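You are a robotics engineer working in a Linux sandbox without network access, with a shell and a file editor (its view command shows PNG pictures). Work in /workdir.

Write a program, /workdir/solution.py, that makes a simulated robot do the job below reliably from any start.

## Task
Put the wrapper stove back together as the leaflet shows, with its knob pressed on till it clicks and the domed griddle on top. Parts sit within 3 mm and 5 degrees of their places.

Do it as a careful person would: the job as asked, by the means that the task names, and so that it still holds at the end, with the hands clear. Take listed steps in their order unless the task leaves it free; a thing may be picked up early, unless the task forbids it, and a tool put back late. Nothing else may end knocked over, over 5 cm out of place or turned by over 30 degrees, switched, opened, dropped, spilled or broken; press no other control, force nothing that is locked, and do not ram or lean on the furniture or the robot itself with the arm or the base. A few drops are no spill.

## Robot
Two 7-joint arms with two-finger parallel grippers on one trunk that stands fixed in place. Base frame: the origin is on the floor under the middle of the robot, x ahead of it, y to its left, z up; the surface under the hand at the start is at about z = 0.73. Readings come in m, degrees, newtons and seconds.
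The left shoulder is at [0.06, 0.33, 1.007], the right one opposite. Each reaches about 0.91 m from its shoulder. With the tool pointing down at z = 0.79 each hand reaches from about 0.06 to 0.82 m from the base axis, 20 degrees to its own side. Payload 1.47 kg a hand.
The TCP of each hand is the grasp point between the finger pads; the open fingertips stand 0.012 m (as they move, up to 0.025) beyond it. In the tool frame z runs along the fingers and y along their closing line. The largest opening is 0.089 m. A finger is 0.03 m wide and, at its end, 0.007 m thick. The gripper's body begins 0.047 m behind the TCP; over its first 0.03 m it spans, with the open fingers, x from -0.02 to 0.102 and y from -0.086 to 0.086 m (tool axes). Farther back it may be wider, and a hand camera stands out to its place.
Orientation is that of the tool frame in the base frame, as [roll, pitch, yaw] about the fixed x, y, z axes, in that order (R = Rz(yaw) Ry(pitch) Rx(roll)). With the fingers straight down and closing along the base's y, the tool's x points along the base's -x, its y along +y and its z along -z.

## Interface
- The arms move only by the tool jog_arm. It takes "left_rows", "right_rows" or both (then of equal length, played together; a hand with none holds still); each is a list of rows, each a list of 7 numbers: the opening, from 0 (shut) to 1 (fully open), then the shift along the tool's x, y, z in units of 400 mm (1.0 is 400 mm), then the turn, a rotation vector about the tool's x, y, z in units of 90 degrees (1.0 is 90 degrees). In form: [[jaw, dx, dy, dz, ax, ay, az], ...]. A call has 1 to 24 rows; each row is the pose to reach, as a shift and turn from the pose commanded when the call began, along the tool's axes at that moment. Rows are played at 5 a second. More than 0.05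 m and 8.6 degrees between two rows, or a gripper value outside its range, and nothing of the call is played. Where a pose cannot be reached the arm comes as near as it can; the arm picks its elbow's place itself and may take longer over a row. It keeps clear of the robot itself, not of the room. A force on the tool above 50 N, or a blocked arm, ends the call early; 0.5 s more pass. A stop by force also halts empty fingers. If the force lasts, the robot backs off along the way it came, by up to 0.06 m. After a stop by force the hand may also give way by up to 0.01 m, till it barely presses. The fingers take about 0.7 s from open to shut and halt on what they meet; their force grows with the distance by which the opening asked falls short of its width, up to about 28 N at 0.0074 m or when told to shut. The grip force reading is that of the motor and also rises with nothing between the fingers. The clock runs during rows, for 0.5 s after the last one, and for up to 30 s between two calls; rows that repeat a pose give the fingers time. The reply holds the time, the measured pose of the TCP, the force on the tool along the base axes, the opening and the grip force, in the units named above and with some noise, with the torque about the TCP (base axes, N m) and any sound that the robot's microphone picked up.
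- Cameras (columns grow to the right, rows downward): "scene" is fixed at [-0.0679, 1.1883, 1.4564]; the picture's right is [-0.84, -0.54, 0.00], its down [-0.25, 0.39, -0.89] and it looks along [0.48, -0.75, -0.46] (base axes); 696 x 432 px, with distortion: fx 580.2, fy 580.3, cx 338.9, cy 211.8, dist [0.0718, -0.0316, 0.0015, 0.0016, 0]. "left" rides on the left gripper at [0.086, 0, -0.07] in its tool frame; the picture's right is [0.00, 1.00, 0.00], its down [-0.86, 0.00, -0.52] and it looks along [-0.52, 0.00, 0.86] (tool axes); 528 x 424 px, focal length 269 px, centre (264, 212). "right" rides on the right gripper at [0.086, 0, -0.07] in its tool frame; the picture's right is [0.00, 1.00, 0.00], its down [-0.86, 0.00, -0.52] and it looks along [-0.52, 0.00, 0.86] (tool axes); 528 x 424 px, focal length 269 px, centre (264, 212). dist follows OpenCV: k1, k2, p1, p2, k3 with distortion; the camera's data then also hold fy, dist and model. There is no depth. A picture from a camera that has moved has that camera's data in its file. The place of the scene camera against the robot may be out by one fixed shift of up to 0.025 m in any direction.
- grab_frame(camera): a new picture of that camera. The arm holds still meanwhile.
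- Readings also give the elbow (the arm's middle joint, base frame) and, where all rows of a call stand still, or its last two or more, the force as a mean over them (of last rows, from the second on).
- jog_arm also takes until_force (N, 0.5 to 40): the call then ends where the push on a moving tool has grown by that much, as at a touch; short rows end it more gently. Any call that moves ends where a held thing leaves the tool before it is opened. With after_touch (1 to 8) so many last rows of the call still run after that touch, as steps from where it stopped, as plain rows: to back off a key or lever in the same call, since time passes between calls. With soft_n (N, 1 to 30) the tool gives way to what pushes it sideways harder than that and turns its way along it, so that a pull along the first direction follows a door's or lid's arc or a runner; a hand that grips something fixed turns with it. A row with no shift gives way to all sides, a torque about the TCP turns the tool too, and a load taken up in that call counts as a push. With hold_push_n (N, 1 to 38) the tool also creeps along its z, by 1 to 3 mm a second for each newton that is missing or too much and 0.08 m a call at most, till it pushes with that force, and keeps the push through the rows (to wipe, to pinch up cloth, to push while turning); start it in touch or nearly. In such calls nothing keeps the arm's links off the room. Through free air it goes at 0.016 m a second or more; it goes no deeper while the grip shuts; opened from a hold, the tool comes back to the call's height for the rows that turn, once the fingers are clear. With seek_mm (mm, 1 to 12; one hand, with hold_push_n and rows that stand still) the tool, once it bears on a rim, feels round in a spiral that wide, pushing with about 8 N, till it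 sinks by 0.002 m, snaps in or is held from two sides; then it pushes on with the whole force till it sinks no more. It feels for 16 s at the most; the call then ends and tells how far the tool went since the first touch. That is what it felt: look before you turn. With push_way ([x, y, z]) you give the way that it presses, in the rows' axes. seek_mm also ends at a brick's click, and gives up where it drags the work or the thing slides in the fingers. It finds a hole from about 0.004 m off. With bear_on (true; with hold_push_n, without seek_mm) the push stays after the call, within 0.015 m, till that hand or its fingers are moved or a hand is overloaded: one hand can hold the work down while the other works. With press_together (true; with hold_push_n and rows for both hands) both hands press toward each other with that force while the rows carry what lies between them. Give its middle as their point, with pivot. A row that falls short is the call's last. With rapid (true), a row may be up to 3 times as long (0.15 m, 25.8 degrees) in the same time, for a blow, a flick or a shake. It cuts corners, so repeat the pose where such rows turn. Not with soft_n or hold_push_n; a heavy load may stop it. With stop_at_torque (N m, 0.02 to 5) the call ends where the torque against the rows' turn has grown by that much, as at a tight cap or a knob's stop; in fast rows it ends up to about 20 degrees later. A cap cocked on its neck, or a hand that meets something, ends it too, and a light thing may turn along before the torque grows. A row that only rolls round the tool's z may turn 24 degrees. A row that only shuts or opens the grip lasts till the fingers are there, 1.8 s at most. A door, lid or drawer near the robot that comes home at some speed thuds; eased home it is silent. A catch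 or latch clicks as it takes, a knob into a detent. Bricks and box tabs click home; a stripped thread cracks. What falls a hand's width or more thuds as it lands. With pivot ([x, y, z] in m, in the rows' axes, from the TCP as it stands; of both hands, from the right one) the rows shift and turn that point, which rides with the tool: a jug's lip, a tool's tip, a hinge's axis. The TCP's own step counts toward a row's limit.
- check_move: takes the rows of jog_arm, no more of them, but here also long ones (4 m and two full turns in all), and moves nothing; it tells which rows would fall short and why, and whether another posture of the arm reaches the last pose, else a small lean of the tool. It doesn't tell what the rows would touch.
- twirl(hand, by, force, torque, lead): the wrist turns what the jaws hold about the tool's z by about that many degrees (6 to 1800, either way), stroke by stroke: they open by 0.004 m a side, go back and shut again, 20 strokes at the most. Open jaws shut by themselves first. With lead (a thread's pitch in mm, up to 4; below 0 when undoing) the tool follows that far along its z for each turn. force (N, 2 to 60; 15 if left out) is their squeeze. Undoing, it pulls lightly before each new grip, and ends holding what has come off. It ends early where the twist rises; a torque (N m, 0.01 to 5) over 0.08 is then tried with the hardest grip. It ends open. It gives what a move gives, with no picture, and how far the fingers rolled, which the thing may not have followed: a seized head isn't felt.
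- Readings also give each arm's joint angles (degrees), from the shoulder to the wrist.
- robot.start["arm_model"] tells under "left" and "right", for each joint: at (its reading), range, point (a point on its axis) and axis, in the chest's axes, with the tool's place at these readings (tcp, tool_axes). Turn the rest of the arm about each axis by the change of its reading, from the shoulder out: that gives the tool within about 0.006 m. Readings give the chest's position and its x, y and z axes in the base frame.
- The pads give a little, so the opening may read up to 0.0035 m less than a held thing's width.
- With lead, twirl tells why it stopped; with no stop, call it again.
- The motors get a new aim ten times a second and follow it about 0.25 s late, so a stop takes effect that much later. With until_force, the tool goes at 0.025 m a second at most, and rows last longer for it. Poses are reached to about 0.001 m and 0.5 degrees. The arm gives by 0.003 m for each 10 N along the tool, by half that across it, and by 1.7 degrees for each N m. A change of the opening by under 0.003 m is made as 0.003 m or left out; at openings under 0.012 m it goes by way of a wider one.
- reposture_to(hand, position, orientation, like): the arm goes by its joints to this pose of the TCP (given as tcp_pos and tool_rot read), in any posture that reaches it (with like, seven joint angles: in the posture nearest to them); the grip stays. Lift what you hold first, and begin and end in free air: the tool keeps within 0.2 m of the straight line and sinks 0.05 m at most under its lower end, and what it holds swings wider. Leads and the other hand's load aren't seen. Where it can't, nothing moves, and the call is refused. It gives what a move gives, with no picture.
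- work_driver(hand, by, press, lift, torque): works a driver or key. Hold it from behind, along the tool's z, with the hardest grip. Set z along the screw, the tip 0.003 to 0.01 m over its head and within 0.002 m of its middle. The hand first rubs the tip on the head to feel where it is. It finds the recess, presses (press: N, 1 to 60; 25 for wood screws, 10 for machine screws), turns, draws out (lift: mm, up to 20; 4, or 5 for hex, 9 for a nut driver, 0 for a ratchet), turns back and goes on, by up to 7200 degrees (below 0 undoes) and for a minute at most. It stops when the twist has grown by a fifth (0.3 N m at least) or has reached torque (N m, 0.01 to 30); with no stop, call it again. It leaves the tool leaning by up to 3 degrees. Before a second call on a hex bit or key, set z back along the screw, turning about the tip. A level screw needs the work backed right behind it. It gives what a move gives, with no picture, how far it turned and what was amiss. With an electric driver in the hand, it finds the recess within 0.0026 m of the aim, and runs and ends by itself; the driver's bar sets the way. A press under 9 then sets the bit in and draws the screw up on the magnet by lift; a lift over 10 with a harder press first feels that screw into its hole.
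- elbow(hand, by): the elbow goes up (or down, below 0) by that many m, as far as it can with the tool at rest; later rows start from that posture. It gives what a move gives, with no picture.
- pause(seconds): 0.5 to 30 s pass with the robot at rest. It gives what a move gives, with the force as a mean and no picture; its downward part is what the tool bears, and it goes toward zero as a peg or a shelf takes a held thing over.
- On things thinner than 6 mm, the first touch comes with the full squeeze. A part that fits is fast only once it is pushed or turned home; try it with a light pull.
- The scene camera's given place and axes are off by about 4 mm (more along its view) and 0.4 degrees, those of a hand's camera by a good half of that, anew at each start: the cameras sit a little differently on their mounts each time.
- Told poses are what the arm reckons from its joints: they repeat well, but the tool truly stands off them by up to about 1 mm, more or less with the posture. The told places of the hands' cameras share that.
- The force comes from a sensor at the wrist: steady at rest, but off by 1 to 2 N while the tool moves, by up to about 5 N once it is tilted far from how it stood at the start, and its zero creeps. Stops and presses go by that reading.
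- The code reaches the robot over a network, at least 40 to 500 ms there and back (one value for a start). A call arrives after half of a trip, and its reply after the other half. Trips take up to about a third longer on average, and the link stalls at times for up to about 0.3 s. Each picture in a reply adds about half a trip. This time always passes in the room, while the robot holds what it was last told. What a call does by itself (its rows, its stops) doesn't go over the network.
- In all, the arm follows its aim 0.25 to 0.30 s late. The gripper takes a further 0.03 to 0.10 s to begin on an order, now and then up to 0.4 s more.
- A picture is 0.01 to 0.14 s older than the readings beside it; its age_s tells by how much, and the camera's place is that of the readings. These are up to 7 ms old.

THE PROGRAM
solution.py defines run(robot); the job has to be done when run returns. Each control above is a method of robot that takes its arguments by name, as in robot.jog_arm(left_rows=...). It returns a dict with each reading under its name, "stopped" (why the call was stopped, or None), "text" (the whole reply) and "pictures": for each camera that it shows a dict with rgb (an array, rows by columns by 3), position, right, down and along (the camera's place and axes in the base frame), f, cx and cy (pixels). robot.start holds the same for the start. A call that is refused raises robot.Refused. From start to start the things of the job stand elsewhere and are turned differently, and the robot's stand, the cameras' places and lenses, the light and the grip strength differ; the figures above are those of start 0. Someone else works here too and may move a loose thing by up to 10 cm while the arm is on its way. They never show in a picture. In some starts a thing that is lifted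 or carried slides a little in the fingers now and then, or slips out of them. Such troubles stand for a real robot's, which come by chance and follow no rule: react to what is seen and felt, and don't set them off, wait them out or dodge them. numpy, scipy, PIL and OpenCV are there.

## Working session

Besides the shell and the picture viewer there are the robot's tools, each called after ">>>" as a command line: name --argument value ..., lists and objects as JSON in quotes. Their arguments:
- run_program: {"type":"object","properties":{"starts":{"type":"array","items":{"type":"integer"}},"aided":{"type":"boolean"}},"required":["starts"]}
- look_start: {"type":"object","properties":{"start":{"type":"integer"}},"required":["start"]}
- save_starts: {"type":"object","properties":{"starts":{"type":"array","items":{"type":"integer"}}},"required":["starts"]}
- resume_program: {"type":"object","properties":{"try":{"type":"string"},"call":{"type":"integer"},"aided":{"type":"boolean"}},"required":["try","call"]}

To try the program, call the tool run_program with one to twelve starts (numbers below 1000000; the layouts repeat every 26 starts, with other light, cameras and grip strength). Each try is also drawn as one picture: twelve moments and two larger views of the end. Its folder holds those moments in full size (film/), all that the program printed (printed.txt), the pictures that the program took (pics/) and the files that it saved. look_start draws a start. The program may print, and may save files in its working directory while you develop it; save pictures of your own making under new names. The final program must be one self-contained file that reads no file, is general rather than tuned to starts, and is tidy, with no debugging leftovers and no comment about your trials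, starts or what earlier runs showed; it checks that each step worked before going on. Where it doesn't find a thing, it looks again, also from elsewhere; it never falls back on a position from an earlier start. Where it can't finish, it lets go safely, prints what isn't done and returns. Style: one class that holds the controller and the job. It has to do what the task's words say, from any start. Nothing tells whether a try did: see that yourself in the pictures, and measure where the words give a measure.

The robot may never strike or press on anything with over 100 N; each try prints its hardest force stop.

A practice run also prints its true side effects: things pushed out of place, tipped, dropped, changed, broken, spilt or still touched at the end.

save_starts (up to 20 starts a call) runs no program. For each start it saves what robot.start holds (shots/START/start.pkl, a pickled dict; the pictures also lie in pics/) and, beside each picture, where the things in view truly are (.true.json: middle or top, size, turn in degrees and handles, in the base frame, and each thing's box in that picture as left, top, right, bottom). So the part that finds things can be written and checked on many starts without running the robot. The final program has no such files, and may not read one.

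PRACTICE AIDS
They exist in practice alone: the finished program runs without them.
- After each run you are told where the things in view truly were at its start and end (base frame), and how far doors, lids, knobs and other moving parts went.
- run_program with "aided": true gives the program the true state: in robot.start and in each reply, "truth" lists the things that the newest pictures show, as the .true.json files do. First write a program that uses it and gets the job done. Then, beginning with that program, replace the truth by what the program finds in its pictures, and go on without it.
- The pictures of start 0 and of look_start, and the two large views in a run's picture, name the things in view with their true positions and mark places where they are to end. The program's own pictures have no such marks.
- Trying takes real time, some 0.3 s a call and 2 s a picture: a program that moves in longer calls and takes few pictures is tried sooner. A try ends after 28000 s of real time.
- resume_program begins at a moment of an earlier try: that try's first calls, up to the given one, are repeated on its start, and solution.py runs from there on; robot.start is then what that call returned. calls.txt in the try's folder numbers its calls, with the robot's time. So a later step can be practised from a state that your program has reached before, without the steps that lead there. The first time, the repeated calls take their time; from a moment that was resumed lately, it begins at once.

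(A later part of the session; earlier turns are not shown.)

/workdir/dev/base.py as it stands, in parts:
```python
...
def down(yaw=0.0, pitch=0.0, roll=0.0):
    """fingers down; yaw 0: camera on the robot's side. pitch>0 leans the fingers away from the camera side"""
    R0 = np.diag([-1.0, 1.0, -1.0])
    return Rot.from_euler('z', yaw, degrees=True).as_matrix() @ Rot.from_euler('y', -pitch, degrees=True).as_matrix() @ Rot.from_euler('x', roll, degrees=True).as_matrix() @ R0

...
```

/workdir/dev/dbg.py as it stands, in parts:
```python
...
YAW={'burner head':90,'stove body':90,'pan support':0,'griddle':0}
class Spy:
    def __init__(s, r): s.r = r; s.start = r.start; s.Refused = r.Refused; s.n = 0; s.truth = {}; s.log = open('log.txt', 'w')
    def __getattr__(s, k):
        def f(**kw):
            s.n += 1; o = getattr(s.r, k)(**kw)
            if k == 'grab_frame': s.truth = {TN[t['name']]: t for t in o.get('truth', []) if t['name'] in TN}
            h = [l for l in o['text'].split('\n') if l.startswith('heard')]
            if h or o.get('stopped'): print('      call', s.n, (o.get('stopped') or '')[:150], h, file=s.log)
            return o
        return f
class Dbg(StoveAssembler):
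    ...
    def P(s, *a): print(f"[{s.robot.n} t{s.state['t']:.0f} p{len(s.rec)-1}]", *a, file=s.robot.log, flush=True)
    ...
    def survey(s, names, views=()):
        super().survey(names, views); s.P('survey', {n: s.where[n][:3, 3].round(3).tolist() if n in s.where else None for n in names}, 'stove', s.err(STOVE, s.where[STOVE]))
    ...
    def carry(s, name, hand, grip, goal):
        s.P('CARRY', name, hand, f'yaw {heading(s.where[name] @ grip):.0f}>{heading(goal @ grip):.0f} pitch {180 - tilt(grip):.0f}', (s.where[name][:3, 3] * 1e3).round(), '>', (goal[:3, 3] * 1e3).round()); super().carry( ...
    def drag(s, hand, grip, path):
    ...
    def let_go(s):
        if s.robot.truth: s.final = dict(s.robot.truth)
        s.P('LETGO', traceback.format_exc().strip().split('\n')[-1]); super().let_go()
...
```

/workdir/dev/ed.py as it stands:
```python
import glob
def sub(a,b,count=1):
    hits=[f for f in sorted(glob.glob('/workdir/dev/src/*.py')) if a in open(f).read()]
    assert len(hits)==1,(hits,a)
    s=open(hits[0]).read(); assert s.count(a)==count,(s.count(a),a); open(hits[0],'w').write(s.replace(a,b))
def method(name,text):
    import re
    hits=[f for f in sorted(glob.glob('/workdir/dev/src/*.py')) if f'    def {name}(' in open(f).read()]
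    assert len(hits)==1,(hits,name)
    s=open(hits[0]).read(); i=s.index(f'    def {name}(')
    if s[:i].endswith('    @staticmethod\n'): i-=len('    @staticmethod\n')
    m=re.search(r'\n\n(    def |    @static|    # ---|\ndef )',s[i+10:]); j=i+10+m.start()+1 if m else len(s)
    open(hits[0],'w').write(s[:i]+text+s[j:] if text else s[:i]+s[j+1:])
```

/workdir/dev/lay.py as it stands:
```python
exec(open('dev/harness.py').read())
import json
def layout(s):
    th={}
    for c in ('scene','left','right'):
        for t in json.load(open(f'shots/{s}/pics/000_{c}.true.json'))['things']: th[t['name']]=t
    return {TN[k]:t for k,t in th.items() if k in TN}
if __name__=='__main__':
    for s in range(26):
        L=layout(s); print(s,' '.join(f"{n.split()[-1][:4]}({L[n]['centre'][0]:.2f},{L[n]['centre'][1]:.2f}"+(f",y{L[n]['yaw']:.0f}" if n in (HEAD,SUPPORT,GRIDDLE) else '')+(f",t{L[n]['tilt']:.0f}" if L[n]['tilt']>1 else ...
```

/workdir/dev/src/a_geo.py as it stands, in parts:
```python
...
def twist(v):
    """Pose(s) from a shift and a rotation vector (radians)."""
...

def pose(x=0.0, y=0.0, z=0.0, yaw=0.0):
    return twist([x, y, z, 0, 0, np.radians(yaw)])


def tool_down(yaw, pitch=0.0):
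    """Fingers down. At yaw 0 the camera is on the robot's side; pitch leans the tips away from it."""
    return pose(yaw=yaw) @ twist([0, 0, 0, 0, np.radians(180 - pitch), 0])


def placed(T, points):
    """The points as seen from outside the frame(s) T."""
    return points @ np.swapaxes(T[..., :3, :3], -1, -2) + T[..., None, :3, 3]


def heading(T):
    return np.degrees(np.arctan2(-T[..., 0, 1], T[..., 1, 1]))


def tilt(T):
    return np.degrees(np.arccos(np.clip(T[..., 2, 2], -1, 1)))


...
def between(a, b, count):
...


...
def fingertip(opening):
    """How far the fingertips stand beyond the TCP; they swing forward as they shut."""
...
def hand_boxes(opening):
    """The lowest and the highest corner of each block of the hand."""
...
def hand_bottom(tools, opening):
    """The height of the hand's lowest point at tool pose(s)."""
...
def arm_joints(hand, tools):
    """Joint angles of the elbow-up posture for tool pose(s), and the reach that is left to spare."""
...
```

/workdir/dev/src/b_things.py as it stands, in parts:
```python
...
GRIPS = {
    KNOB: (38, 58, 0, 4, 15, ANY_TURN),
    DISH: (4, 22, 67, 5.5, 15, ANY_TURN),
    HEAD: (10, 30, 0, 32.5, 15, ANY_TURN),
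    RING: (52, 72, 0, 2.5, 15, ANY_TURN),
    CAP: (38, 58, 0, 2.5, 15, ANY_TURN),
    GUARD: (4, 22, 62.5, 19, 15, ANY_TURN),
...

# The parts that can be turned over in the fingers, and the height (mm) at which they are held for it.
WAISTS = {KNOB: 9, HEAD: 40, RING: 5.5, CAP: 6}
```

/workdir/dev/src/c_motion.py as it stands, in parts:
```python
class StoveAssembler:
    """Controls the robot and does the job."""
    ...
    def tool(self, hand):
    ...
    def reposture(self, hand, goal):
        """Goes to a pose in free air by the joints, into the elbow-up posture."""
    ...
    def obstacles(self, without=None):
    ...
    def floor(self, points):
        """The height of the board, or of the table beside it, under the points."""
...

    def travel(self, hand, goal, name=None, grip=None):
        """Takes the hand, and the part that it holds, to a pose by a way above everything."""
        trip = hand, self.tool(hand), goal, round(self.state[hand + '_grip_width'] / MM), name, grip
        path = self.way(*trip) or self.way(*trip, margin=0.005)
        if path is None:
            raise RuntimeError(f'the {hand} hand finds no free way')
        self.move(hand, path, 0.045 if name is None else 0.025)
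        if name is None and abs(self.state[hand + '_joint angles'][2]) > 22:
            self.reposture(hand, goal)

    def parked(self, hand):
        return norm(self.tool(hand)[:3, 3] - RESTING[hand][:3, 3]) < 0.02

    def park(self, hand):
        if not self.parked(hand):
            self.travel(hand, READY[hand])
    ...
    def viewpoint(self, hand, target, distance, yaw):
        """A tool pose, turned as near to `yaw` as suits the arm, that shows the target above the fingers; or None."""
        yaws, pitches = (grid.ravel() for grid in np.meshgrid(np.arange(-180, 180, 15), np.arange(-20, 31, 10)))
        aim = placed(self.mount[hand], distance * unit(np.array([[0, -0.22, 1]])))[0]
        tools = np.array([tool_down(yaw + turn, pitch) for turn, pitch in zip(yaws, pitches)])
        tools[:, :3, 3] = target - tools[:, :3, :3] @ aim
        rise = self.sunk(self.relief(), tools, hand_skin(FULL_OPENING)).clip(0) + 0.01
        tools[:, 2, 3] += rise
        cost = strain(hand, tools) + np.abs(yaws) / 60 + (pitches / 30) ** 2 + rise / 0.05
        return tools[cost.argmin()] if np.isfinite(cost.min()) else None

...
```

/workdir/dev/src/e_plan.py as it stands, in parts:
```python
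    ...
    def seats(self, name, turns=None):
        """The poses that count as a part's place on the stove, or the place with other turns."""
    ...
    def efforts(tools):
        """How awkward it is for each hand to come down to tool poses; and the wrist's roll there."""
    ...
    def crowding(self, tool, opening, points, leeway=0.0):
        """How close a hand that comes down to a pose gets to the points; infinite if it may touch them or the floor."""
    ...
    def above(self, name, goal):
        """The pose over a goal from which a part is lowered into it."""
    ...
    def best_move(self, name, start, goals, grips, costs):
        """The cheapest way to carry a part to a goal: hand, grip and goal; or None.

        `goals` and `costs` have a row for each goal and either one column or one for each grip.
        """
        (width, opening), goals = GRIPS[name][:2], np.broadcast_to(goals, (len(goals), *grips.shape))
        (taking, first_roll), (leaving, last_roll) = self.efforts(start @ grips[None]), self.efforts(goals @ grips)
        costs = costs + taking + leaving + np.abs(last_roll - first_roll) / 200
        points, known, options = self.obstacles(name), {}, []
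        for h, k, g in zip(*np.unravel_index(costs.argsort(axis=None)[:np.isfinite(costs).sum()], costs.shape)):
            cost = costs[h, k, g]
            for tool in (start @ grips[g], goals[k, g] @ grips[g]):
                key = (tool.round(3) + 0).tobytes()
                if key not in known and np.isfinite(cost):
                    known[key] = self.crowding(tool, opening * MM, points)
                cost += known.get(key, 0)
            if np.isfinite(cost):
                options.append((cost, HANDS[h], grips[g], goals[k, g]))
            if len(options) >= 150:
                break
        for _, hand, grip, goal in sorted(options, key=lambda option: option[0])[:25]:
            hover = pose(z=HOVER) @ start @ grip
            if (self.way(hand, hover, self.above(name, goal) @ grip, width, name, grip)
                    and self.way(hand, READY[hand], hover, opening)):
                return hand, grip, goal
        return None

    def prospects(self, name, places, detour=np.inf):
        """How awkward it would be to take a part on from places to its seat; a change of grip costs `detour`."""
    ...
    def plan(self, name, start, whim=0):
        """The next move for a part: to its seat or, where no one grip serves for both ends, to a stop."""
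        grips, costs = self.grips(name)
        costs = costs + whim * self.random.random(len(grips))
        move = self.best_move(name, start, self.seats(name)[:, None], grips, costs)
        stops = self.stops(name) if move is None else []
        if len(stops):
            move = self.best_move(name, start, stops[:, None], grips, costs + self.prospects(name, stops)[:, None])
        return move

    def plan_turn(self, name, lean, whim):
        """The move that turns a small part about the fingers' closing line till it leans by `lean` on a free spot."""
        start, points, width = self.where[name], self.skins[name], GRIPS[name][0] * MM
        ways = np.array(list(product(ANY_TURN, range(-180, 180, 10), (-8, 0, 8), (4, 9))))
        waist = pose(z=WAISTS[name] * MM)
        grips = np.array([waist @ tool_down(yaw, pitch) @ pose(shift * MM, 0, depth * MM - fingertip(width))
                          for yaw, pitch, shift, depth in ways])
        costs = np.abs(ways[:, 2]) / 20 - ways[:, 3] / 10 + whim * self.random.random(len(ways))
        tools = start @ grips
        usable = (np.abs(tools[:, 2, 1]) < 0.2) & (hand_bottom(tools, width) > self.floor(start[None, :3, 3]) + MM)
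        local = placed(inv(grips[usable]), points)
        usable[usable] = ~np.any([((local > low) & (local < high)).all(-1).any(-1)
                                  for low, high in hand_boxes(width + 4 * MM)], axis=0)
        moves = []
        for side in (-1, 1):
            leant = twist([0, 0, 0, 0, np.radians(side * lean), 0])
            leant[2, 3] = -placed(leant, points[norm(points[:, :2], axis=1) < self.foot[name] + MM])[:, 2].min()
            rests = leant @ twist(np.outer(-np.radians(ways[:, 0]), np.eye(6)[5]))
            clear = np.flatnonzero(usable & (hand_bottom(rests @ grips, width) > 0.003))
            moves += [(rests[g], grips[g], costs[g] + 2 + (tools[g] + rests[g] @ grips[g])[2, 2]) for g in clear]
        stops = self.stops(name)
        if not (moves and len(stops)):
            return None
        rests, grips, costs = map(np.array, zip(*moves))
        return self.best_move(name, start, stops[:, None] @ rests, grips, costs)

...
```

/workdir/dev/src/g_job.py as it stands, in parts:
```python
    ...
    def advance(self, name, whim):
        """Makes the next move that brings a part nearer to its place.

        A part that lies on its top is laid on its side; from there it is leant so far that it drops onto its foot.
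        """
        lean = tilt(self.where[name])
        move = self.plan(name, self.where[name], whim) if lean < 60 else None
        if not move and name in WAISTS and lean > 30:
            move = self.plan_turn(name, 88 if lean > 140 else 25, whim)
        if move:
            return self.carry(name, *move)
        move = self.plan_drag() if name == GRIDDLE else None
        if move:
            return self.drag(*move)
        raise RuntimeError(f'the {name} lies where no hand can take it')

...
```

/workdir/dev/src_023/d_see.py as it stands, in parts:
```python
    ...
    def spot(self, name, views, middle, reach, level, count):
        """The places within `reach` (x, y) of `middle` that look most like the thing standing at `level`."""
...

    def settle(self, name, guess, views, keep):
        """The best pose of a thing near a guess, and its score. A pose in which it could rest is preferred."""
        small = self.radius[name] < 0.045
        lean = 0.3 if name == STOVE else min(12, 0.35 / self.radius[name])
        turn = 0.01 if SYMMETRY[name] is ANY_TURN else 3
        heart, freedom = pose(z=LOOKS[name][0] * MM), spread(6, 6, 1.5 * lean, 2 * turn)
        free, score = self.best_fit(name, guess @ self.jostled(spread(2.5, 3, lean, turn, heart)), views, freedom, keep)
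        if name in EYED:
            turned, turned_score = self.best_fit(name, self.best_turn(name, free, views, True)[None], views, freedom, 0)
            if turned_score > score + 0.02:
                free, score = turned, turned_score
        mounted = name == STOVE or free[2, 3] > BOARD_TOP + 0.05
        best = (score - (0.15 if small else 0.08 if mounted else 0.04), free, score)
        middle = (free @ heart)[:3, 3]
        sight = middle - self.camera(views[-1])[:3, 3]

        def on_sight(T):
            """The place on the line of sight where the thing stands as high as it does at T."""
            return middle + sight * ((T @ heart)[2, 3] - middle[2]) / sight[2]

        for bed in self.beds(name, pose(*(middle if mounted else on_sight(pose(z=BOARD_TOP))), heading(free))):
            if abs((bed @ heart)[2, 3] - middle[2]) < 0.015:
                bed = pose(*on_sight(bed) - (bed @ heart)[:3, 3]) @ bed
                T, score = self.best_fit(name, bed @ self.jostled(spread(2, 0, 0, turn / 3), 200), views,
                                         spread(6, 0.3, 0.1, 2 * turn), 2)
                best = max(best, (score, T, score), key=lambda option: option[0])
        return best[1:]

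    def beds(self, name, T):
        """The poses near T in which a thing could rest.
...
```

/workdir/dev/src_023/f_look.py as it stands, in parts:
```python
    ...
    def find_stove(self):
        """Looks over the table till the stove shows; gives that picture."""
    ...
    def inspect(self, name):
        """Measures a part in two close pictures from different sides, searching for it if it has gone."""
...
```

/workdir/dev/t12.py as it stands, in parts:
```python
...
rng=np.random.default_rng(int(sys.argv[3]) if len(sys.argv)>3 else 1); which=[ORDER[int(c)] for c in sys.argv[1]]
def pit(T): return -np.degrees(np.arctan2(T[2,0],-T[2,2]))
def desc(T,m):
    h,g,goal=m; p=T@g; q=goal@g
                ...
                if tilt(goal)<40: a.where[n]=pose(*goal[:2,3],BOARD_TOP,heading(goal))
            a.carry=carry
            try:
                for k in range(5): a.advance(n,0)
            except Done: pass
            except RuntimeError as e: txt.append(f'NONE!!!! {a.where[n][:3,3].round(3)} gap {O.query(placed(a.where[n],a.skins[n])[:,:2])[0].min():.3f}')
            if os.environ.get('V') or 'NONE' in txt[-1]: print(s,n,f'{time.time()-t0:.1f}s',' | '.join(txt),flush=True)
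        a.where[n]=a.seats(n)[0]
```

```bash
cd /workdir && python3 - <<'E'
import sys; sys.path.insert(0,'dev')
from ed import *
sub('''def pose(x=0.0, y=0.0, z=0.0, yaw=0.0):
    return twist([x, y, z, 0, 0, np.radians(yaw)])


def tool_down(yaw, pitch=0.0):
    """Fingers down. At yaw 0 the camera is on the robot's side; pitch leans the tips away from it."""
    return pose(yaw=yaw) @ twist([0, 0, 0, 0, np.radians(180 - pitch), 0])
''','''def pose(x=0.0, y=0.0, z=0.0, yaw=0.0):
    return twist(np.stack(np.broadcast_arrays(x, y, z, 0, 0, np.radians(yaw)), -1))


def leaning(angle):
    """Pose(s) turned about y."""
    return twist(np.multiply.outer(np.radians(angle), [0, 0, 0, 0, 1, 0]))


def tool_down(yaw, pitch=0.0):
    """Fingers down. At yaw 0 the camera is on the robot's side; pitch leans the tips away from it."""
    return pose(yaw=yaw) @ leaning(180 - pitch)
''')
sub("tools = np.array([tool_down(yaw + turn, pitch) for turn, pitch in zip(yaws, pitches)])","tools = tool_down(yaw + yaws, pitches)")
method('plan_turn','''    def plan_turn(self, name, lean, whim):
        """The move that turns a small part about the fingers' closing line till it leans by `lean` on a free spot."""
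        start, points, width = self.where[name], self.skins[name], GRIPS[name][0] * MM
        side, yaw, pitch, shift, depth = np.array(list(product(
            (-1, 1), ANY_TURN, range(-180, 180, 5), (-9, 0, 9), (4, 9)))).T
        grips = pose(z=WAISTS[name] * MM) @ tool_down(yaw, pitch) @ pose(shift * MM, 0, depth * MM - fingertip(width))
        body = points[norm(points[:, :2], axis=1) < self.foot[name] + MM]
        rests = pose(z=-placed(leaning(lean), body)[:, 2].min()) @ leaning(side * lean) @ pose(yaw=-yaw)
        first, last = start @ grips, rests @ grips
        costs = (2 + first[:, 2, 2] + last[:, 2, 2] + np.abs(shift) / 20 + (9 - depth) / 10
                 + whim * self.random.random(len(grips)))
        usable = ((np.abs(first[:, 2, 1]) < 0.2) & (hand_bottom(last, width) > 0.003)
                  & (hand_bottom(first, width) > self.floor(start[None, :3, 3]) + MM))
        local = placed(inv(grips[usable]), points)
        usable[usable] = ~np.any([((local > low) & (local < high)).all(-1).any(-1)
                                  for low, high in hand_boxes(width + 4 * MM)], axis=0)
        return self.best_move(name, start, self.stops(name)[:, None] @ rests[usable], grips[usable], costs[usable])
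''')
sub('''        move = self.best_move(name, start, self.seats(name)[:, None], grips, costs)
        stops = self.stops(name) if move is None else []
        if len(stops):
            move = self.best_move(name, start, stops[:, None], grips, costs + self.prospects(name, stops)[:, None])
        return move
''','''        move = self.best_move(name, start, self.seats(name)[:, None], grips, costs)
        if move is None:
            stops = self.stops(name)
            move = self.best_move(name, start, stops[:, None], grips, costs + self.prospects(name, stops)[:, None])
        return move
''')
sub("self.plan_turn(name, 88 if lean > 140 else 25, whim)","self.plan_turn(name, 90 if lean > 140 else 25, whim)")
E
sed -i 's/a.where\[n\]\[:3,3\].round(3)}/(a.where[n][:3,3]*1e3).round()} axis {np.degrees(np.arctan2(*a.where[n][1::-1,2])):.0f} stops {len(a.stops(n))\/\/12}/' dev/t12.py
(ulimit -v 2500000; V=1 timeout 500 python3 dev/t12.py 0234 'range(4)')
```

```text
0 knob 0.8s lean 90 | NONE!!!! [473.  99. 757.] axis -18 stops 8 gap 0.014
0 burner head 1.6s lean 90 | r y-62>-30 p-35>30 [ 55. -22.] | r y-152>-0 p8>8 [64.  4.]
0 brass ring 1.5s lean 90 | r y-89>-30 p-50>15 [ 55. -22.] | r y-167>-150 p-8>-8 [64.  4.]
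0 burner cap 3.0s lean 180 | r y107>60 p-60>30 [ 55. -16.] | r y-120>-90 p-5>-70 [ 55. -16.] | r y-148>-135 p-8>-8 [64.  4.]
1 knob 2.1s lean 90 | r y-107>-90 p-0>-65 [ 51. -35.] | r y118>135 p0>0 [ 59. -19.]
1 burner head 1.2s lean 90 | NONE!!!! [ 589. -271.  762.] axis 101 stops 7 gap 0.004
1 brass ring 2.2s lean 90 | r y-122>-120 p5>-60 [ 60. -31.] | r y133>150 p0>0 [ 69. -11.]
1 burner cap 2.2s lean 180 | NONE!!!! [ 475. -424.  753.] axis -136 stops 20 gap 0.138
2 knob 0.9s lean 180 | NONE!!!! [ 363. -242.  750.] axis 14 stops 7 gap 0.028
2 burner head 1.7s lean 90 | l y-129>-90 p-10>55 [43. 14.] | l y32>-0 p0>0 [59. -6.]
2 brass ring 2.6s lean 90 | r y94>60 p-25>40 [ 43. -38.] | r y148>180 p0>0 [59. -6.]
2 burner cap 5.5s lean 180 | r y-87>-0 p-60>30 [41. -0.] | l y-180>-150 p-5>-70 [41. -6.] | r y-2>-15 p0>0 [59. -6.]
3 knob 1.4s lean 90 | NONE!!!! [471. -50. 757.] axis -77 stops 10 gap 0.019
3 burner head 2.1s lean 90 | r y-128>-30 p-35>30 [ 55. -22.] | r y-152>-0 p8>8 [64.  4.]
3 brass ring 2.6s lean 90 | r y101>60 p-30>35 [ 55. -16.] | r y-137>-135 p-8>-8 [64.  4.]
3 burner cap 2.5s lean 90 | r y167>150 p5>-60 [46.  4.] | l y2>15 p8>8 [64.  4.]
```

```bash
cd /workdir && cat > /tmp/p.py <<'E'
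src=open('dev/t12.py').read()
src=src.replace("            a.carry=carry\n","""            a.carry=carry
            def bm(name,start,goals,grips,costs,a=a):
                r=StoveAssembler.best_move(a,name,start,goals,grips,costs)
                if r is None and len(grips):
                    tk=a.efforts(start@grips[None])[0][:,0]; goals=np.broadcast_to(goals,(len(goals),*grips.shape)); lv=a.efforts(goals@grips)[0]
                    pts=a.obstacles(name); cr=np.array([a.crowding(start@g,GRIPS[name][1]*MM,pts) for g in grips])
                    ok=np.isfinite(tk+cr)
                    print('   ',name,len(grips),'take',np.isfinite(tk).sum(1),'crowd ok',np.isfinite(cr).sum(),'both',ok.sum(1),'leave',np.isfinite(lv+(tk+cr)[:,None]).sum((1,2)),'pitches',sorted({round(pit(start@g)) for g in grips}))
                elif r is None: print('    no grips',name)
                return r
            a.best_move=bm
""")
exec(src)
E
(ulimit -v 2500000; timeout 500 python3 /tmp/p.py 0234 'range(4)')
```

```text
    knob 42 take [26 19] crowd ok 0 both [0 0] leave [0 0] pitches [-75, -70, -65, -60, -55, -50, -45, -40, -35, -30, -25, -10, -5, 0, 5, 10, 15, 20, 25, 30, 35, 40]
0 knob 2.0s lean 90 | NONE!!!! [473.  99. 757.] axis -18 stops 8 gap 0.014
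    burner head 54 take [54 40] crowd ok 0 both [0 0] leave [0 0] pitches [-75, -70, -55, -50, -45, -40, -35, -30, -25, -20, -15, -10, -5, 0, 5, 10, 15, 20, 25, 30, 35, 40]
1 burner head 2.1s lean 90 | NONE!!!! [ 589. -271.  762.] axis 101 stops 7 gap 0.004
    burner cap 72 take [44  0] crowd ok 66 both [38  0] leave [6266    0] pitches [-70, -65, -60]
1 burner cap 3.6s lean 180 | NONE!!!! [ 475. -424.  753.] axis -136 stops 20 gap 0.138
    knob 120 take [57  0] crowd ok 19 both [0 0] leave [0 0] pitches [-70, -65, -60, 20, 25]
2 knob 1.4s lean 180 | NONE!!!! [ 363. -242.  750.] axis 14 stops 7 gap 0.028
    knob 42 take [42 22] crowd ok 0 both [0 0] leave [0 0] pitches [-75, -70, -65, -60, -55, -50, -45, -40, -35, -30, -25, -10, -5, 0, 5, 10, 15, 20, 25, 30, 35, 40]
3 knob 1.4s lean 90 | NONE!!!! [471. -50. 757.] axis -77 stops 10 gap 0.019
```

```bash
cd /workdir && python3 - <<'E'
import sys; sys.path.insert(0,'dev')
from ed import *
method('plan_turn','''    def plan_turn(self, name, lean, whim):
        """The move that turns a small part about the fingers' closing line till it leans by `lean` on a free spot."""
        start, points, width = self.where[name], self.skins[name], GRIPS[name][0] * MM
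        waist = between(*np.outer(WAISTS[name], [0, 0, MM]), 12)
        side, yaw, pitch = np.array(list(product((-1, 1), ANY_TURN, range(-180, 180, 5)))).T
        facing = pose(*waist.mean(0)) @ tool_down(yaw, pitch)
        level = np.abs((start @ facing)[:, 2, 1]) < 0.2
        body = points[norm(points[:, :2], axis=1) < self.foot[name] + MM]
        rests = (pose(z=-placed(leaning(lean), body)[:, 2].min()) @ leaning(side * lean) @ pose(yaw=-yaw))[level]
        shift, depth = np.array(list(product(range(-12, 13, 3), range(-2, 11, 3)))).T * MM
        grips = facing[level, None] @ pose(shift, 0, depth - fingertip(width))
        first, last, on_pad = start @ grips, rests[:, None] @ grips, placed(inv(grips), waist)
        covered = ((np.abs(on_pad[..., 0]) < 0.013) & (on_pad[..., 2] < fingertip(width) - 0.0035)).mean(-1)
        room = np.minimum(hand_bottom(first, width) - self.floor(start[None, :3, 3]), hand_bottom(last, width) - MM)
        usable = (covered > 0.3) & (room > 1.5 * MM)
        local = placed(inv(grips[usable]), points[points[:, 2] < waist[0, 2]][::3])
        usable[usable] = ~np.any([((local > low) & (local < high)).all(-1).any(-1)
                                  for low, high in hand_boxes(width + 4 * MM)], axis=0)
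        costs = np.where(usable, first[..., 2, 2] + last[..., 2, 2] - 2 * covered + 2 * MM / room.clip(MM), np.inf)
        chosen = np.flatnonzero(usable.any(1)), costs.argmin(1)[usable.any(1)]
        return self.best_move(name, start, self.stops(name)[:, None] @ rests[chosen[0]], grips[chosen],
                              costs[chosen] + whim * self.random.random(len(chosen[0])))
''')
sub('''# The parts that can be turned over in the fingers, and the height (mm) at which they are held for it.
WAISTS = {KNOB: 9, HEAD: 40, RING: 5.5, CAP: 6}''','''# The parts that can be turned over in the fingers, and between which heights (mm) they offer a hold.
WAISTS = {KNOB: (0, 17.7), HEAD: (31, 44), RING: (0, 11), CAP: (0, 11.3)}''')
sub("KNOB: (38, 58,","KNOB: (38, 52,"); sub("CAP: (38, 58,","CAP: (38, 52,"); sub("RING: (52, 72,","RING: (52, 66,"); sub("HEAD: (10, 30,","HEAD: (10, 26,")
E
(ulimit -v 2500000; V=1 timeout 500 python3 /tmp/p.py 0234 'range(4)')
```

```text
    knob 22 take [16 11] crowd ok 0 both [0 0] leave [0 0] pitches [-75, -70, -65, -60, -55, -50, -45, -40, -35, -30, -25, -10, -5, 0, 5, 10, 15, 20, 25, 30, 35, 40]
0 knob 1.3s lean 90 | NONE!!!! [473.  99. 757.] axis -18 stops 8 gap 0.014
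0 burner head 2.0s lean 90 | r y118>150 p15>-50 [ 55. -22.] | r y-152>-0 p8>8 [64.  4.]
0 brass ring 1.8s lean 90 | r y-89>-30 p-40>25 [ 46. -20.] | r y-32>-0 p8>8 [64.  4.]
    burner cap 72 take [45  0] crowd ok 53 both [28  0] leave [4052    0] pitches [-70, -65, -60]
0 burner cap 5.1s lean 180 | NONE!!!! [ 471. -287.  753.] axis 109 stops 23 gap 0.107
1 knob 1.8s lean 90 | r y-107>-120 p-0>-65 [ 51. -35.] | r y-62>-45 p0>0 [ 59. -19.]
    burner head 34 take [34 27] crowd ok 0 both [0 0] leave [0 0] pitches [-80, -75, -70, -65, -55, -50, -45, -40, -35, -30, -25, -20, -15, -10, -5, 0, 5, 10, 15, 20, 25, 30, 35, 40]
1 burner head 1.2s lean 90 | NONE!!!! [ 589. -271.  762.] axis 101 stops 7 gap 0.004
1 brass ring 2.7s lean 90 | r y-122>-120 p5>-60 [ 60. -31.] | r y133>150 p0>0 [ 69. -11.]
    burner cap 72 take [45  0] crowd ok 66 both [39  0] leave [6428    0] pitches [-70, -65, -60]
1 burner cap 3.9s lean 180 | NONE!!!! [ 475. -424.  753.] axis -136 stops 20 gap 0.138
    knob 22 take [22 10] crowd ok 0 both [0 0] leave [0 0] pitches [-75, -70, -65, -60, -55, -50, -45, -40, -35, -30, -25, -10, -5, 0, 5, 10, 15, 20, 25, 30, 35, 40]
2 knob 4.0s lean 180 | r y-33>150 p35>-55 [41. -0.] | NONE!!!! [408.  -3. 757.] axis -30 stops 7 gap 0.029
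2 burner head 2.1s lean 90 | l y51>90 p10>-55 [50. 14.] | r y2>-30 p8>8 [59. -6.]
2 brass ring 2.6s lean 90 | r y94>60 p-25>40 [ 43. -38.] | r y148>180 p0>0 [59. -6.]
2 burner cap 4.1s lean 180 | r y-87>-0 p-70>20 [41.  6.] | l y-180>-150 p-0>-65 [41. -6.] | r y-2>-15 p0>0 [59. -6.]
    knob 22 take [22 13] crowd ok 0 both [0 0] leave [0 0] pitches [-75, -70, -65, -60, -55, -50, -45, -40, -35, -30, -25, -10, -5, 0, 5, 10, 15, 20, 25, 30, 35, 40]
3 knob 1.1s lean 90 | NONE!!!! [471. -50. 757.] axis -77 stops 10 gap 0.019
3 burner head 1.6s lean 90 | r y52>150 p15>-50 [ 55. -22.] | r y-152>-0 p8>8 [64.  4.]
3 brass ring 1.7s lean 90 | r y101>60 p-35>30 [ 55. -16.] | r y-137>-135 p-8>-8 [64.  4.]
3 burner cap 1.8s lean 90 | r y167>150 p5>-60 [46.  4.] | l y2>15 p8>8 [64.  4.]
```

```bash
cd /workdir && python3 - <<'E'
import sys; sys.path.insert(0,'dev')
from ed import *
sub("usable = (covered > 0.3)","usable = (covered > 0.2)")
sub('''[:25]:
            hover = pose(z=HOVER) @ start @ grip
            if (self.way(hand, hover, self.above(name, goal) @ grip, width, name, grip)
                    and self.way(hand, READY[hand], hover, opening)):''','''[:60]:
            hover = pose(z=HOVER) @ start @ grip
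            if (self.way(hand, READY[hand], hover, opening)
                    and self.way(hand, hover, self.above(name, goal) @ grip, width, name, grip)):''')
s=open('/tmp/p.py').read()
s=s.replace("                elif r is None","""                    g=grips[np.argmin([abs(pit(start@g)) for g in grips])]
                    for o in a.where:
                        if o!=name:
                            L=placed(inv(start@g),placed(a.where[o],a.skins[o])); B=hand_boxes(GRIPS[name][1]*MM)
                            d=[norm(L-L.clip(*b),axis=1).min() for b in B]
                            if min(d)<.012: print('      ',o,np.round(np.array(d)*1e3))
                elif r is None""")
open('/tmp/p.py','w').write(s)
E
(ulimit -v 2500000; V=1 timeout 500 python3 /tmp/p.py 04 'range(4)')
```

```text
    knob 22 take [16 11] crowd ok 0 both [0 0] leave [0 0] pitches [-75, -70, -65, -60, -55, -50, -45, -40, -35, -30, -25, -10, -5, 0, 5, 10, 15, 20, 25, 30, 35, 40]
       stove body [ 0. 18.  0. 18.  0. 16. 18. 21. 56.]
0 knob 1.6s lean 90 | NONE!!!! [473.  99. 757.] axis -18 stops 8 gap 0.014
0 burner cap 2.2s lean 90 | r y-33>-90 p-0>-65 [ 55. -16.] | r y-152>-135 p-8>-8 [64.  4.]
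    knob 22 take [20  7] crowd ok 0 both [0 0] leave [0 0] pitches [-75, -70, -65, -60, -55, -50, -45, -40, -35, -30, -25, -10, -5, 0, 5, 10, 15, 20, 25, 30, 35, 40]
       stove body [11. 41.  8. 41.  1. 39. 18. 23. 58.]
1 knob 4.4s lean 180 | r y57>150 p25>-65 [51. -5.] | NONE!!!! [508. -53. 757.] axis -30 stops 4 gap 0.029
    burner cap 192 take [135   0] crowd ok 179 both [126   0] leave [17368     0] pitches [-70, -65, -60, 15, 20, 25, 30, 35]
1 burner cap 4.7s lean 180 | NONE!!!! [ 497. -435.  753.] axis 163 stops 20 gap 0.113
2 knob 4.5s lean 180 | r y-99>-0 p-60>30 [41. -0.] | r y-180>150 p0>-65 [41. -0.] | r y-3>-15 p0>0 [ 49. -14.]
2 burner cap 2.2s lean 90 | r y173>150 p5>-60 [41.  6.] | r y-43>-60 p0>0 [59. -6.]
    knob 288 take [202 186] crowd ok 131 both [82 79] leave [6888 3153] pitches [-75, -70, -65, -60, -55, -50, 15, 20, 25, 30, 35, 40]
3 knob 5.9s lean 180 | NONE!!!! [443. -60. 758.] axis 100 stops 10 gap 0.049
3 burner cap 4.1s lean 180 | r y-61>0 p-70>20 [46.  4.] | l y-180>-150 p-5>-70 [46. -8.] | l y-12>15 p8>8 [64.  4.]
```

```bash
cd /workdir && cat > /tmp/q.py <<'E'
src=open('dev/t12.py').read()
src=src.replace("            a.carry=carry\n","""            a.carry=carry
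            LOG=[]
            def way(hand,start,end,opening,name=None,grip=None,margin=.015,a=a):
                r=StoveAssembler.way(a,hand,start,end,opening,name,grip,margin)
                if r is None: LOG.append((hand[0],name,f'y{heading(start):.0f}>{heading(end):.0f} p{pit(start):.0f}>{pit(end):.0f}',str(arm_joints(hand,start)[0].round()),str(arm_joints(hand,end)[0].round())))
                return r
            a.way=way
""").replace("        a.where[n]=a.seats(n)[0]","""            if 'NONE' in txt[-1]:
                for l in list(dict.fromkeys(LOG))[:5]: print('   ',*l)
        a.where[n]=a.seats(n)[0]""")
exec(src)
E
(ulimit -v 2500000; timeout 500 python3 /tmp/q.py 04 'range(4)')
```

```text
0 knob 1.2s lean 90 | NONE!!!! [473.  99. 757.] axis -18 stops 8 gap 0.014
1 knob 3.4s lean 180 | r y57>150 p25>-65 [51. -5.] | NONE!!!! [508. -53. 757.] axis -30 stops 4 gap 0.029
1 burner cap 5.0s lean 180 | NONE!!!! [ 497. -435.  753.] axis 163 stops 20 gap 0.113
    r None y-70>-105 p0>-70 [   0.   -7.    0.  116.   -0.   71. -110.] [ -42.   37.    0.  111.   57.   86. -152.]
    r None y-70>-90 p0>-70 [   0.   -7.    0.  116.   -0.   71. -110.] [ -39.   45.    0.   96.   47.   96. -151.]
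    r None y-70>-120 p0>-70 [   0.   -7.    0.  116.   -0.   71. -110.] [ -43.   30.    0.  124.   69.   78. -154.]
    r None y-70>-75 p0>-70 [   0.   -7.    0.  116.   -0.   71. -110.] [ -36.   53.    0.   80.   38.  107. -152.]
    r None y-70>-105 p0>-65 [   0.   -7.    0.  116.   -0.   71. -110.] [ -41.   34.    0.  113.   56.   82. -150.]
3 knob 6.4s lean 180 | NONE!!!! [443. -60. 758.] axis 100 stops 10 gap 0.049
    r None y-70>128 p0>-70 [   0.   -7.    0.  116.   -0.   71. -110.] [ 63.  39.   0. 108. -59.  86. 151.]
    r None y-70>113 p0>-70 [   0.   -7.    0.  116.   -0.   71. -110.] [ 60.  47.   0.  93. -48.  96. 149.]
    r None y-70>128 p0>-65 [   0.   -7.    0.  116.   -0.   71. -110.] [ 62.  36.   0. 110. -57.  82. 149.]
    r None y-70>143 p0>-70 [   0.   -7.    0.  116.   -0.   71. -110.] [ 64.  32.   0. 122. -71.  77. 153.]
    r None y-70>143 p0>-65 [   0.   -7.    0.  116.   -0.   71. -110.] [ 62.  28.   0. 124. -70.  72. 151.]
```

```bash
cd /workdir && python3 - <<'E'
import sys; sys.path.insert(0,'dev')
from ed import *
sub('''            hover = pose(z=HOVER) @ start @ grip
            if (self.way(hand, READY[hand], hover, opening)
                    and self.way(hand, hover, self.above(name, goal) @ grip, width, name, grip)):''','''            first, last = pose(z=HOVER) @ start @ grip, self.above(name, goal) @ grip
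            if (self.way(hand, READY[hand], first, opening) and self.way(hand, first, last, width, name, grip)
                    and self.way(hand, last, READY[hand], opening)):''')
sub('''        level = np.abs((start @ facing)[:, 2, 1]) < 0.2
''','''        _, slant, down = (start @ facing)[:, 2, :3].T
        level = (np.abs(slant) < 0.2) & (down < -0.6)
''')
sub('''        return self.best_move(name, start, self.stops(name)[:, None] @ rests[chosen[0]], grips[chosen],
                              costs[chosen] + whim * self.random.random(len(chosen[0])))
''','''        stops, others, upright = self.stops(name), self.obstacles(name), pose(z=0.03) @ tool_down(0)
        onward = np.array([self.crowding(stop @ upright, width + 0.03, others) for stop in stops])
        return self.best_move(name, start, stops[:, None] @ rests[chosen[0]], grips[chosen],
                              costs[chosen] + onward[:, None] + whim * self.random.random(len(chosen[0])))
''')
method('travel','''    def travel(self, hand, goal, name=None, grip=None):
        """Takes the hand, and the part that it holds, to a pose by a way above everything."""
        def way(start, end):
            trip = hand, start, end, round(self.state[hand + '_grip_width'] / MM), name, grip
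            return self.way(*trip) or self.way(*trip, margin=0.005)

        legs = [way(self.tool(hand), goal)]
        if not all(legs):
            legs = [way(self.tool(hand), READY[hand]), way(READY[hand], goal)]
        if not all(legs):
            raise RuntimeError(f'the {hand} hand finds no free way')
        self.move(hand, sum(legs, []), 0.045 if name is None else 0.025)
        if name is None and abs(self.state[hand + '_joint angles'][2]) > 22:
            self.reposture(hand, goal)
''')
E
(ulimit -v 2500000; timeout 550 python3 /tmp/p.py 0234 'range(26)' | grep -v pitches)
```

```text
       stove body [ 0. 18.  0. 18.  0. 16. 18. 21. 56.]
0 knob 1.9s lean 90 | NONE!!!! [473.  99. 757.] axis -18 stops 8 gap 0.014
       stove body [ 0.  0.  0.  0.  0.  0. 13. 14. 49.]
       knob [38. 33. 19.  9. 15.  0.  2.  7. 42.]
1 burner head 1.9s lean 90 | NONE!!!! [ 589. -271.  762.] axis 101 stops 7 gap 0.004
       stove body [ 2. 61.  0. 61.  0. 62.  4. 24. 47.]
3 knob 1.2s lean 90 | NONE!!!! [471. -50. 757.] axis -77 stops 10 gap 0.019
       stove body [ 0. 25.  0. 25.  0. 25. 24. 30. 58.]
       furniture [47. 26. 53. 27. 61. 28. 21.  0. 23.]
8 burner head 1.2s lean 90 | NONE!!!! [ 701. -164.  762.] axis 45 stops 7 gap 0.008
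       furniture [ 1.  4.  6.  8. 13. 16. 23.  0. 12.]
9 burner head 1.1s lean 90 | NONE!!!! [ 774. -294.  762.] axis -4 stops 9 gap 0.009
       stove body [ 0. 65.  0. 63.  0. 63. 13.  9. 45.]
       knob [35. 88. 12. 83.  2. 82.  0. 40. 39.]
       drip dish [ 51. 112.  36. 108.  25. 107.   9.  19.  47.]
9 brass ring 1.9s lean 90 | NONE!!!! [ 621. -256.  764.] axis 6 stops 16 gap 0.008
       furniture [ 5. 26.  2. 31.  4. 39.  0.  0.  0.]
10 burner head 1.6s lean 90 | NONE!!!! [ 734. -270.  762.] axis -54 stops 8 gap 0.011
       stove body [57.  0. 57.  0. 57.  0.  5. 25. 46.]
       knob [85. 40. 78. 17. 78.  2.  0. 15. 38.]
10 burner cap 2.5s lean 90 | NONE!!!! [ 528. -260.  757.] axis 161 stops 21 gap 0.016
       stove body [80. 22. 80. 16. 81.  6. 17. 24. 57.]
11 knob 1.7s lean 90 | NONE!!!! [502. -67. 757.] axis 80 stops 6 gap 0.038
       stove body [13. 83.  8. 83.  0. 83.  8. 32. 52.]
12 brass ring 1.9s lean 90 | NONE!!!! [ 602. -273.  764.] axis -17 stops 11 gap 0.027
       furniture [26. 11. 32. 13. 39. 15. 11.  0. 10.]
15 burner head 1.2s lean 90 | NONE!!!! [ 764. -200.  762.] axis 33 stops 6 gap 0.024
       stove body [16. 65. 11. 65.  3. 63. 22. 13. 47.]
15 brass ring 1.4s lean 90 | NONE!!!! [ 692. -183.  764.] axis 48 stops 10 gap 0.036
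       stove body [48. 35. 44. 28. 38. 18. 14.  0. 18.]
       knob [86. 68. 71. 48. 59. 30. 23.  0. 11.]
16 burner cap 10.1s lean 180 | NONE!!!! [ 449. -277.  753.] axis 24 stops 14 gap 0.038
       knob [87. 59. 80. 42. 79. 29.  3. 28. 42.]
17 burner head 1.1s lean 90 | NONE!!!! [ 411. -143.  762.] axis 100 stops 4 gap 0.020
17 brass ring 1.6s lean 90 | NONE!!!! [ 522. -262.  764.] axis 180 stops 15 gap 0.039
       furniture [ 0. 11.  4. 15. 10. 24. 12.  0.  4.]
18 burner head 1.1s lean 90 | NONE!!!! [ 724. -201.  762.] axis -19 stops 6 gap 0.007
       stove body [40.  7. 40.  2. 41.  0. 23. 17. 50.]
       knob [69. 45. 61. 27. 59. 17.  8.  8. 43.]
19 burner head 1.7s lean 90 | NONE!!!! [ 544. -288.  762.] axis 98 stops 6 gap 0.029
       stove body [81.  8. 79.  0. 79.  0.  4. 20. 44.]
       knob [106.  59. 102.  47. 101.  41.  37.   7.  41.]
20 brass ring 1.5s lean 90 | NONE!!!! [ 670. -222.  764.] axis 175 stops 12 gap 0.023
       furniture [ 8. 17. 12. 22. 16. 30. 19.  0. 14.]
23 burner head 1.7s lean 90 | NONE!!!! [ 715. -230.  762.] axis -19 stops 9 gap 0.019
```

```bash
cd /workdir && python3 - <<'E'
import sys; sys.path.insert(0,'dev')
from ed import *
sub('''        for bed in self.beds(name, pose(*(middle if mounted else on_sight(pose(z=BOARD_TOP))), heading(free))):
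            if abs((bed @ heart)[2, 3] - middle[2]) < 0.015:
''','''        stance = self.overturned(name) if tilt(free) > 90 else np.eye(4)
        for bed in self.beds(name, pose(*(middle if mounted else on_sight(pose(z=BOARD_TOP) @ stance)), heading(free))):
            bed = bed @ stance
            if abs((bed @ heart)[2, 3] - middle[2]) < 0.015 and tilt(inv(bed) @ free) < 55:
''')
sub('''    def settle(self''','''    def overturned(self, name):
        """The move that leaves a thing lying on its top in the same place."""
        return pose(z=self.skins[name][:, 2].max()) @ leaning(180)

    def settle(self''')
E
cat > dev/mis.py <<'E'
def _turn(s, name, lean):
    s.inspect(name); m = s.plan_turn(name, lean, 0)
    if not m: s.P('MISCHIEF no plan', name, lean); return False
    s.P('MISCHIEF', name, lean); s.carry(name, *m)
    if lean > 120: s.where[name] = pose(*s.where[name][:2, 3], BOARD_TOP) @ s.overturned(name); s.inspect(name)
    return True
def _assemble(s):
    s.survey(ORDER, [s.find_stove()])
    for name in (CAP, RING, KNOB, HEAD):
        try:
            if _turn(s, name, 90) and name != HEAD: _turn(s, name, 155)
        except (RuntimeError, s.robot.Refused): s.let_go()
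    for name in (CAP, RING, KNOB, HEAD):
        try:
            for _ in range(4):
                s.inspect(name)
                if tilt(s.where[name]) < 30: break
                s.advance(name, 0)
        except (RuntimeError, s.robot.Refused): s.let_go()
Dbg.assemble = _assemble
E
cat > dev/build.sh <<'E'
#!/bin/sh
cd /workdir
if [ -n "$1" ]; then cat dev/src/*.py dev/dbg.py $2 > solution.py; else cat dev/src/*.py > solution.py; fi
python3 -m pyflakes solution.py 2>/dev/null | head; python3 -c "import ast;ast.parse(open('solution.py').read())"
E
python3 - <<'E'
s=open('/workdir/dev/dbg.py').read()
s=s.replace("pitch {180 - tilt(grip):.0f}', (s.where","pitch {pit(s.where[name] @ grip):.0f}>{pit(goal @ grip):.0f}', (s.where").replace("class Spy:","def pit(T): return -np.degrees(np.arctan2(T[2,0],-T[2,2]))\nclass Spy:")
open('/workdir/dev/dbg.py','w').write(s)
E
dev/build.sh dbg dev/mis.py
```

```text
(no output)
```

>>> run_program --starts '[4,5]' --aided true

```text
start 4: the program ran to its end; ended at 564 s after 220 calls; force stops 0; side effects: none; picture: runs/027_start4/film.png
truly, at the start (base frame, m): drip dish middle [0.493, 0.108, 0.746], turned 96.0 degrees; burner head middle [0.703, -0.298, 0.761], turned -90.0 degrees; brass flame ring middle [0.598, -0.271, 0.743], turned -9.0 degrees; burner cap middle [0.624, -0.36, 0.746], turned -89.0 degrees; red wind guard middle [0.477, 0.347, 0.754], turned 100.0 degrees; pan support middle [0.655, 0.322, 0.777], turned -93.0 degrees; domed wrapper griddle middle [0.619, -0.519, 0.752], turned -164.0 degrees; gas knob middle [0.471, -0.303, 0.748], turned 26.0 degrees; stove body middle [0.628, -0.113, 0.788], turned -90.0 degrees
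truly, at the end (base frame, m): drip dish middle [0.493, 0.108, 0.746], turned 96.0 degrees; burner head middle [0.47, -0.379, 0.761], turned -60.0 degrees; brass flame ring middle [0.598, -0.271, 0.743], turned -9.0 degrees; burner cap middle [0.624, -0.36, 0.746], turned -89.0 degrees; red wind guard middle [0.477, 0.347, 0.754], turned 100.0 degrees; pan support middle [0.655, 0.322, 0.777], turned -93.0 degrees; domed wrapper griddle middle [0.62, -0.519, 0.752], turned -164.0 degrees; gas knob middle [0.547, -0.431, 0.748], turned 16.0 degrees; stove body middle [0.628, -0.113, 0.788], turned -90.0 degrees; white prep board middle [0.595, -0.113, 0.734], turned -90.0 degrees

start 5: the program ran to its end; ended at 835 s after 288 calls; force stops 0; side effects: none; picture: runs/027_start5/film.png
truly, at the start (base frame, m): drip dish middle [0.574, 0.034, 0.746], turned 175.0 degrees; burner head middle [0.638, -0.4, 0.761], turned -179.0 degrees; brass flame ring middle [0.557, -0.391, 0.743], turned -74.0 degrees; burner cap middle [0.383, -0.352, 0.746], turned 150.0 degrees; red wind guard middle [0.446, 0.27, 0.756], turned 25.0 degrees; pan support middle [0.669, 0.242, 0.776], turned -83.0 degrees; domed wrapper griddle middle [0.58, -0.582, 0.752], turned -14.0 degrees; gas knob middle [0.385, -0.216, 0.748], turned 0.0 degrees; stove body middle [0.578, -0.163, 0.788], turned -90.0 degrees; white prep board middle [0.545, -0.163, 0.734], turned -90.0 degrees
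truly, at the end (base frame, m): drip dish middle [0.574, 0.034, 0.746], turned 175.0 degrees; burner head middle [0.469, -0.434, 0.751], turned -151.0 degrees; brass flame ring middle [0.456, 0.062, 0.764], turned 28.0 degrees; burner cap middle [0.383, -0.352, 0.746], turned 150.0 degrees; red wind guard middle [0.446, 0.27, 0.756], turned 25.0 degrees; pan support middle [0.669, 0.242, 0.776], turned -83.0 degrees; domed wrapper griddle middle [0.58, -0.582, 0.752], turned -14.0 degrees; gas knob middle [0.425, 0.153, 0.748], turned 105.0 degrees; stove body middle [0.578, -0.163, 0.788], turned -90.0 degrees; white prep board middle [0.545, -0.163, 0.734], turned -90.0 degrees; stove leaflet middle [0.836, -0.109, 0.863], turned -91.0 degrees
```

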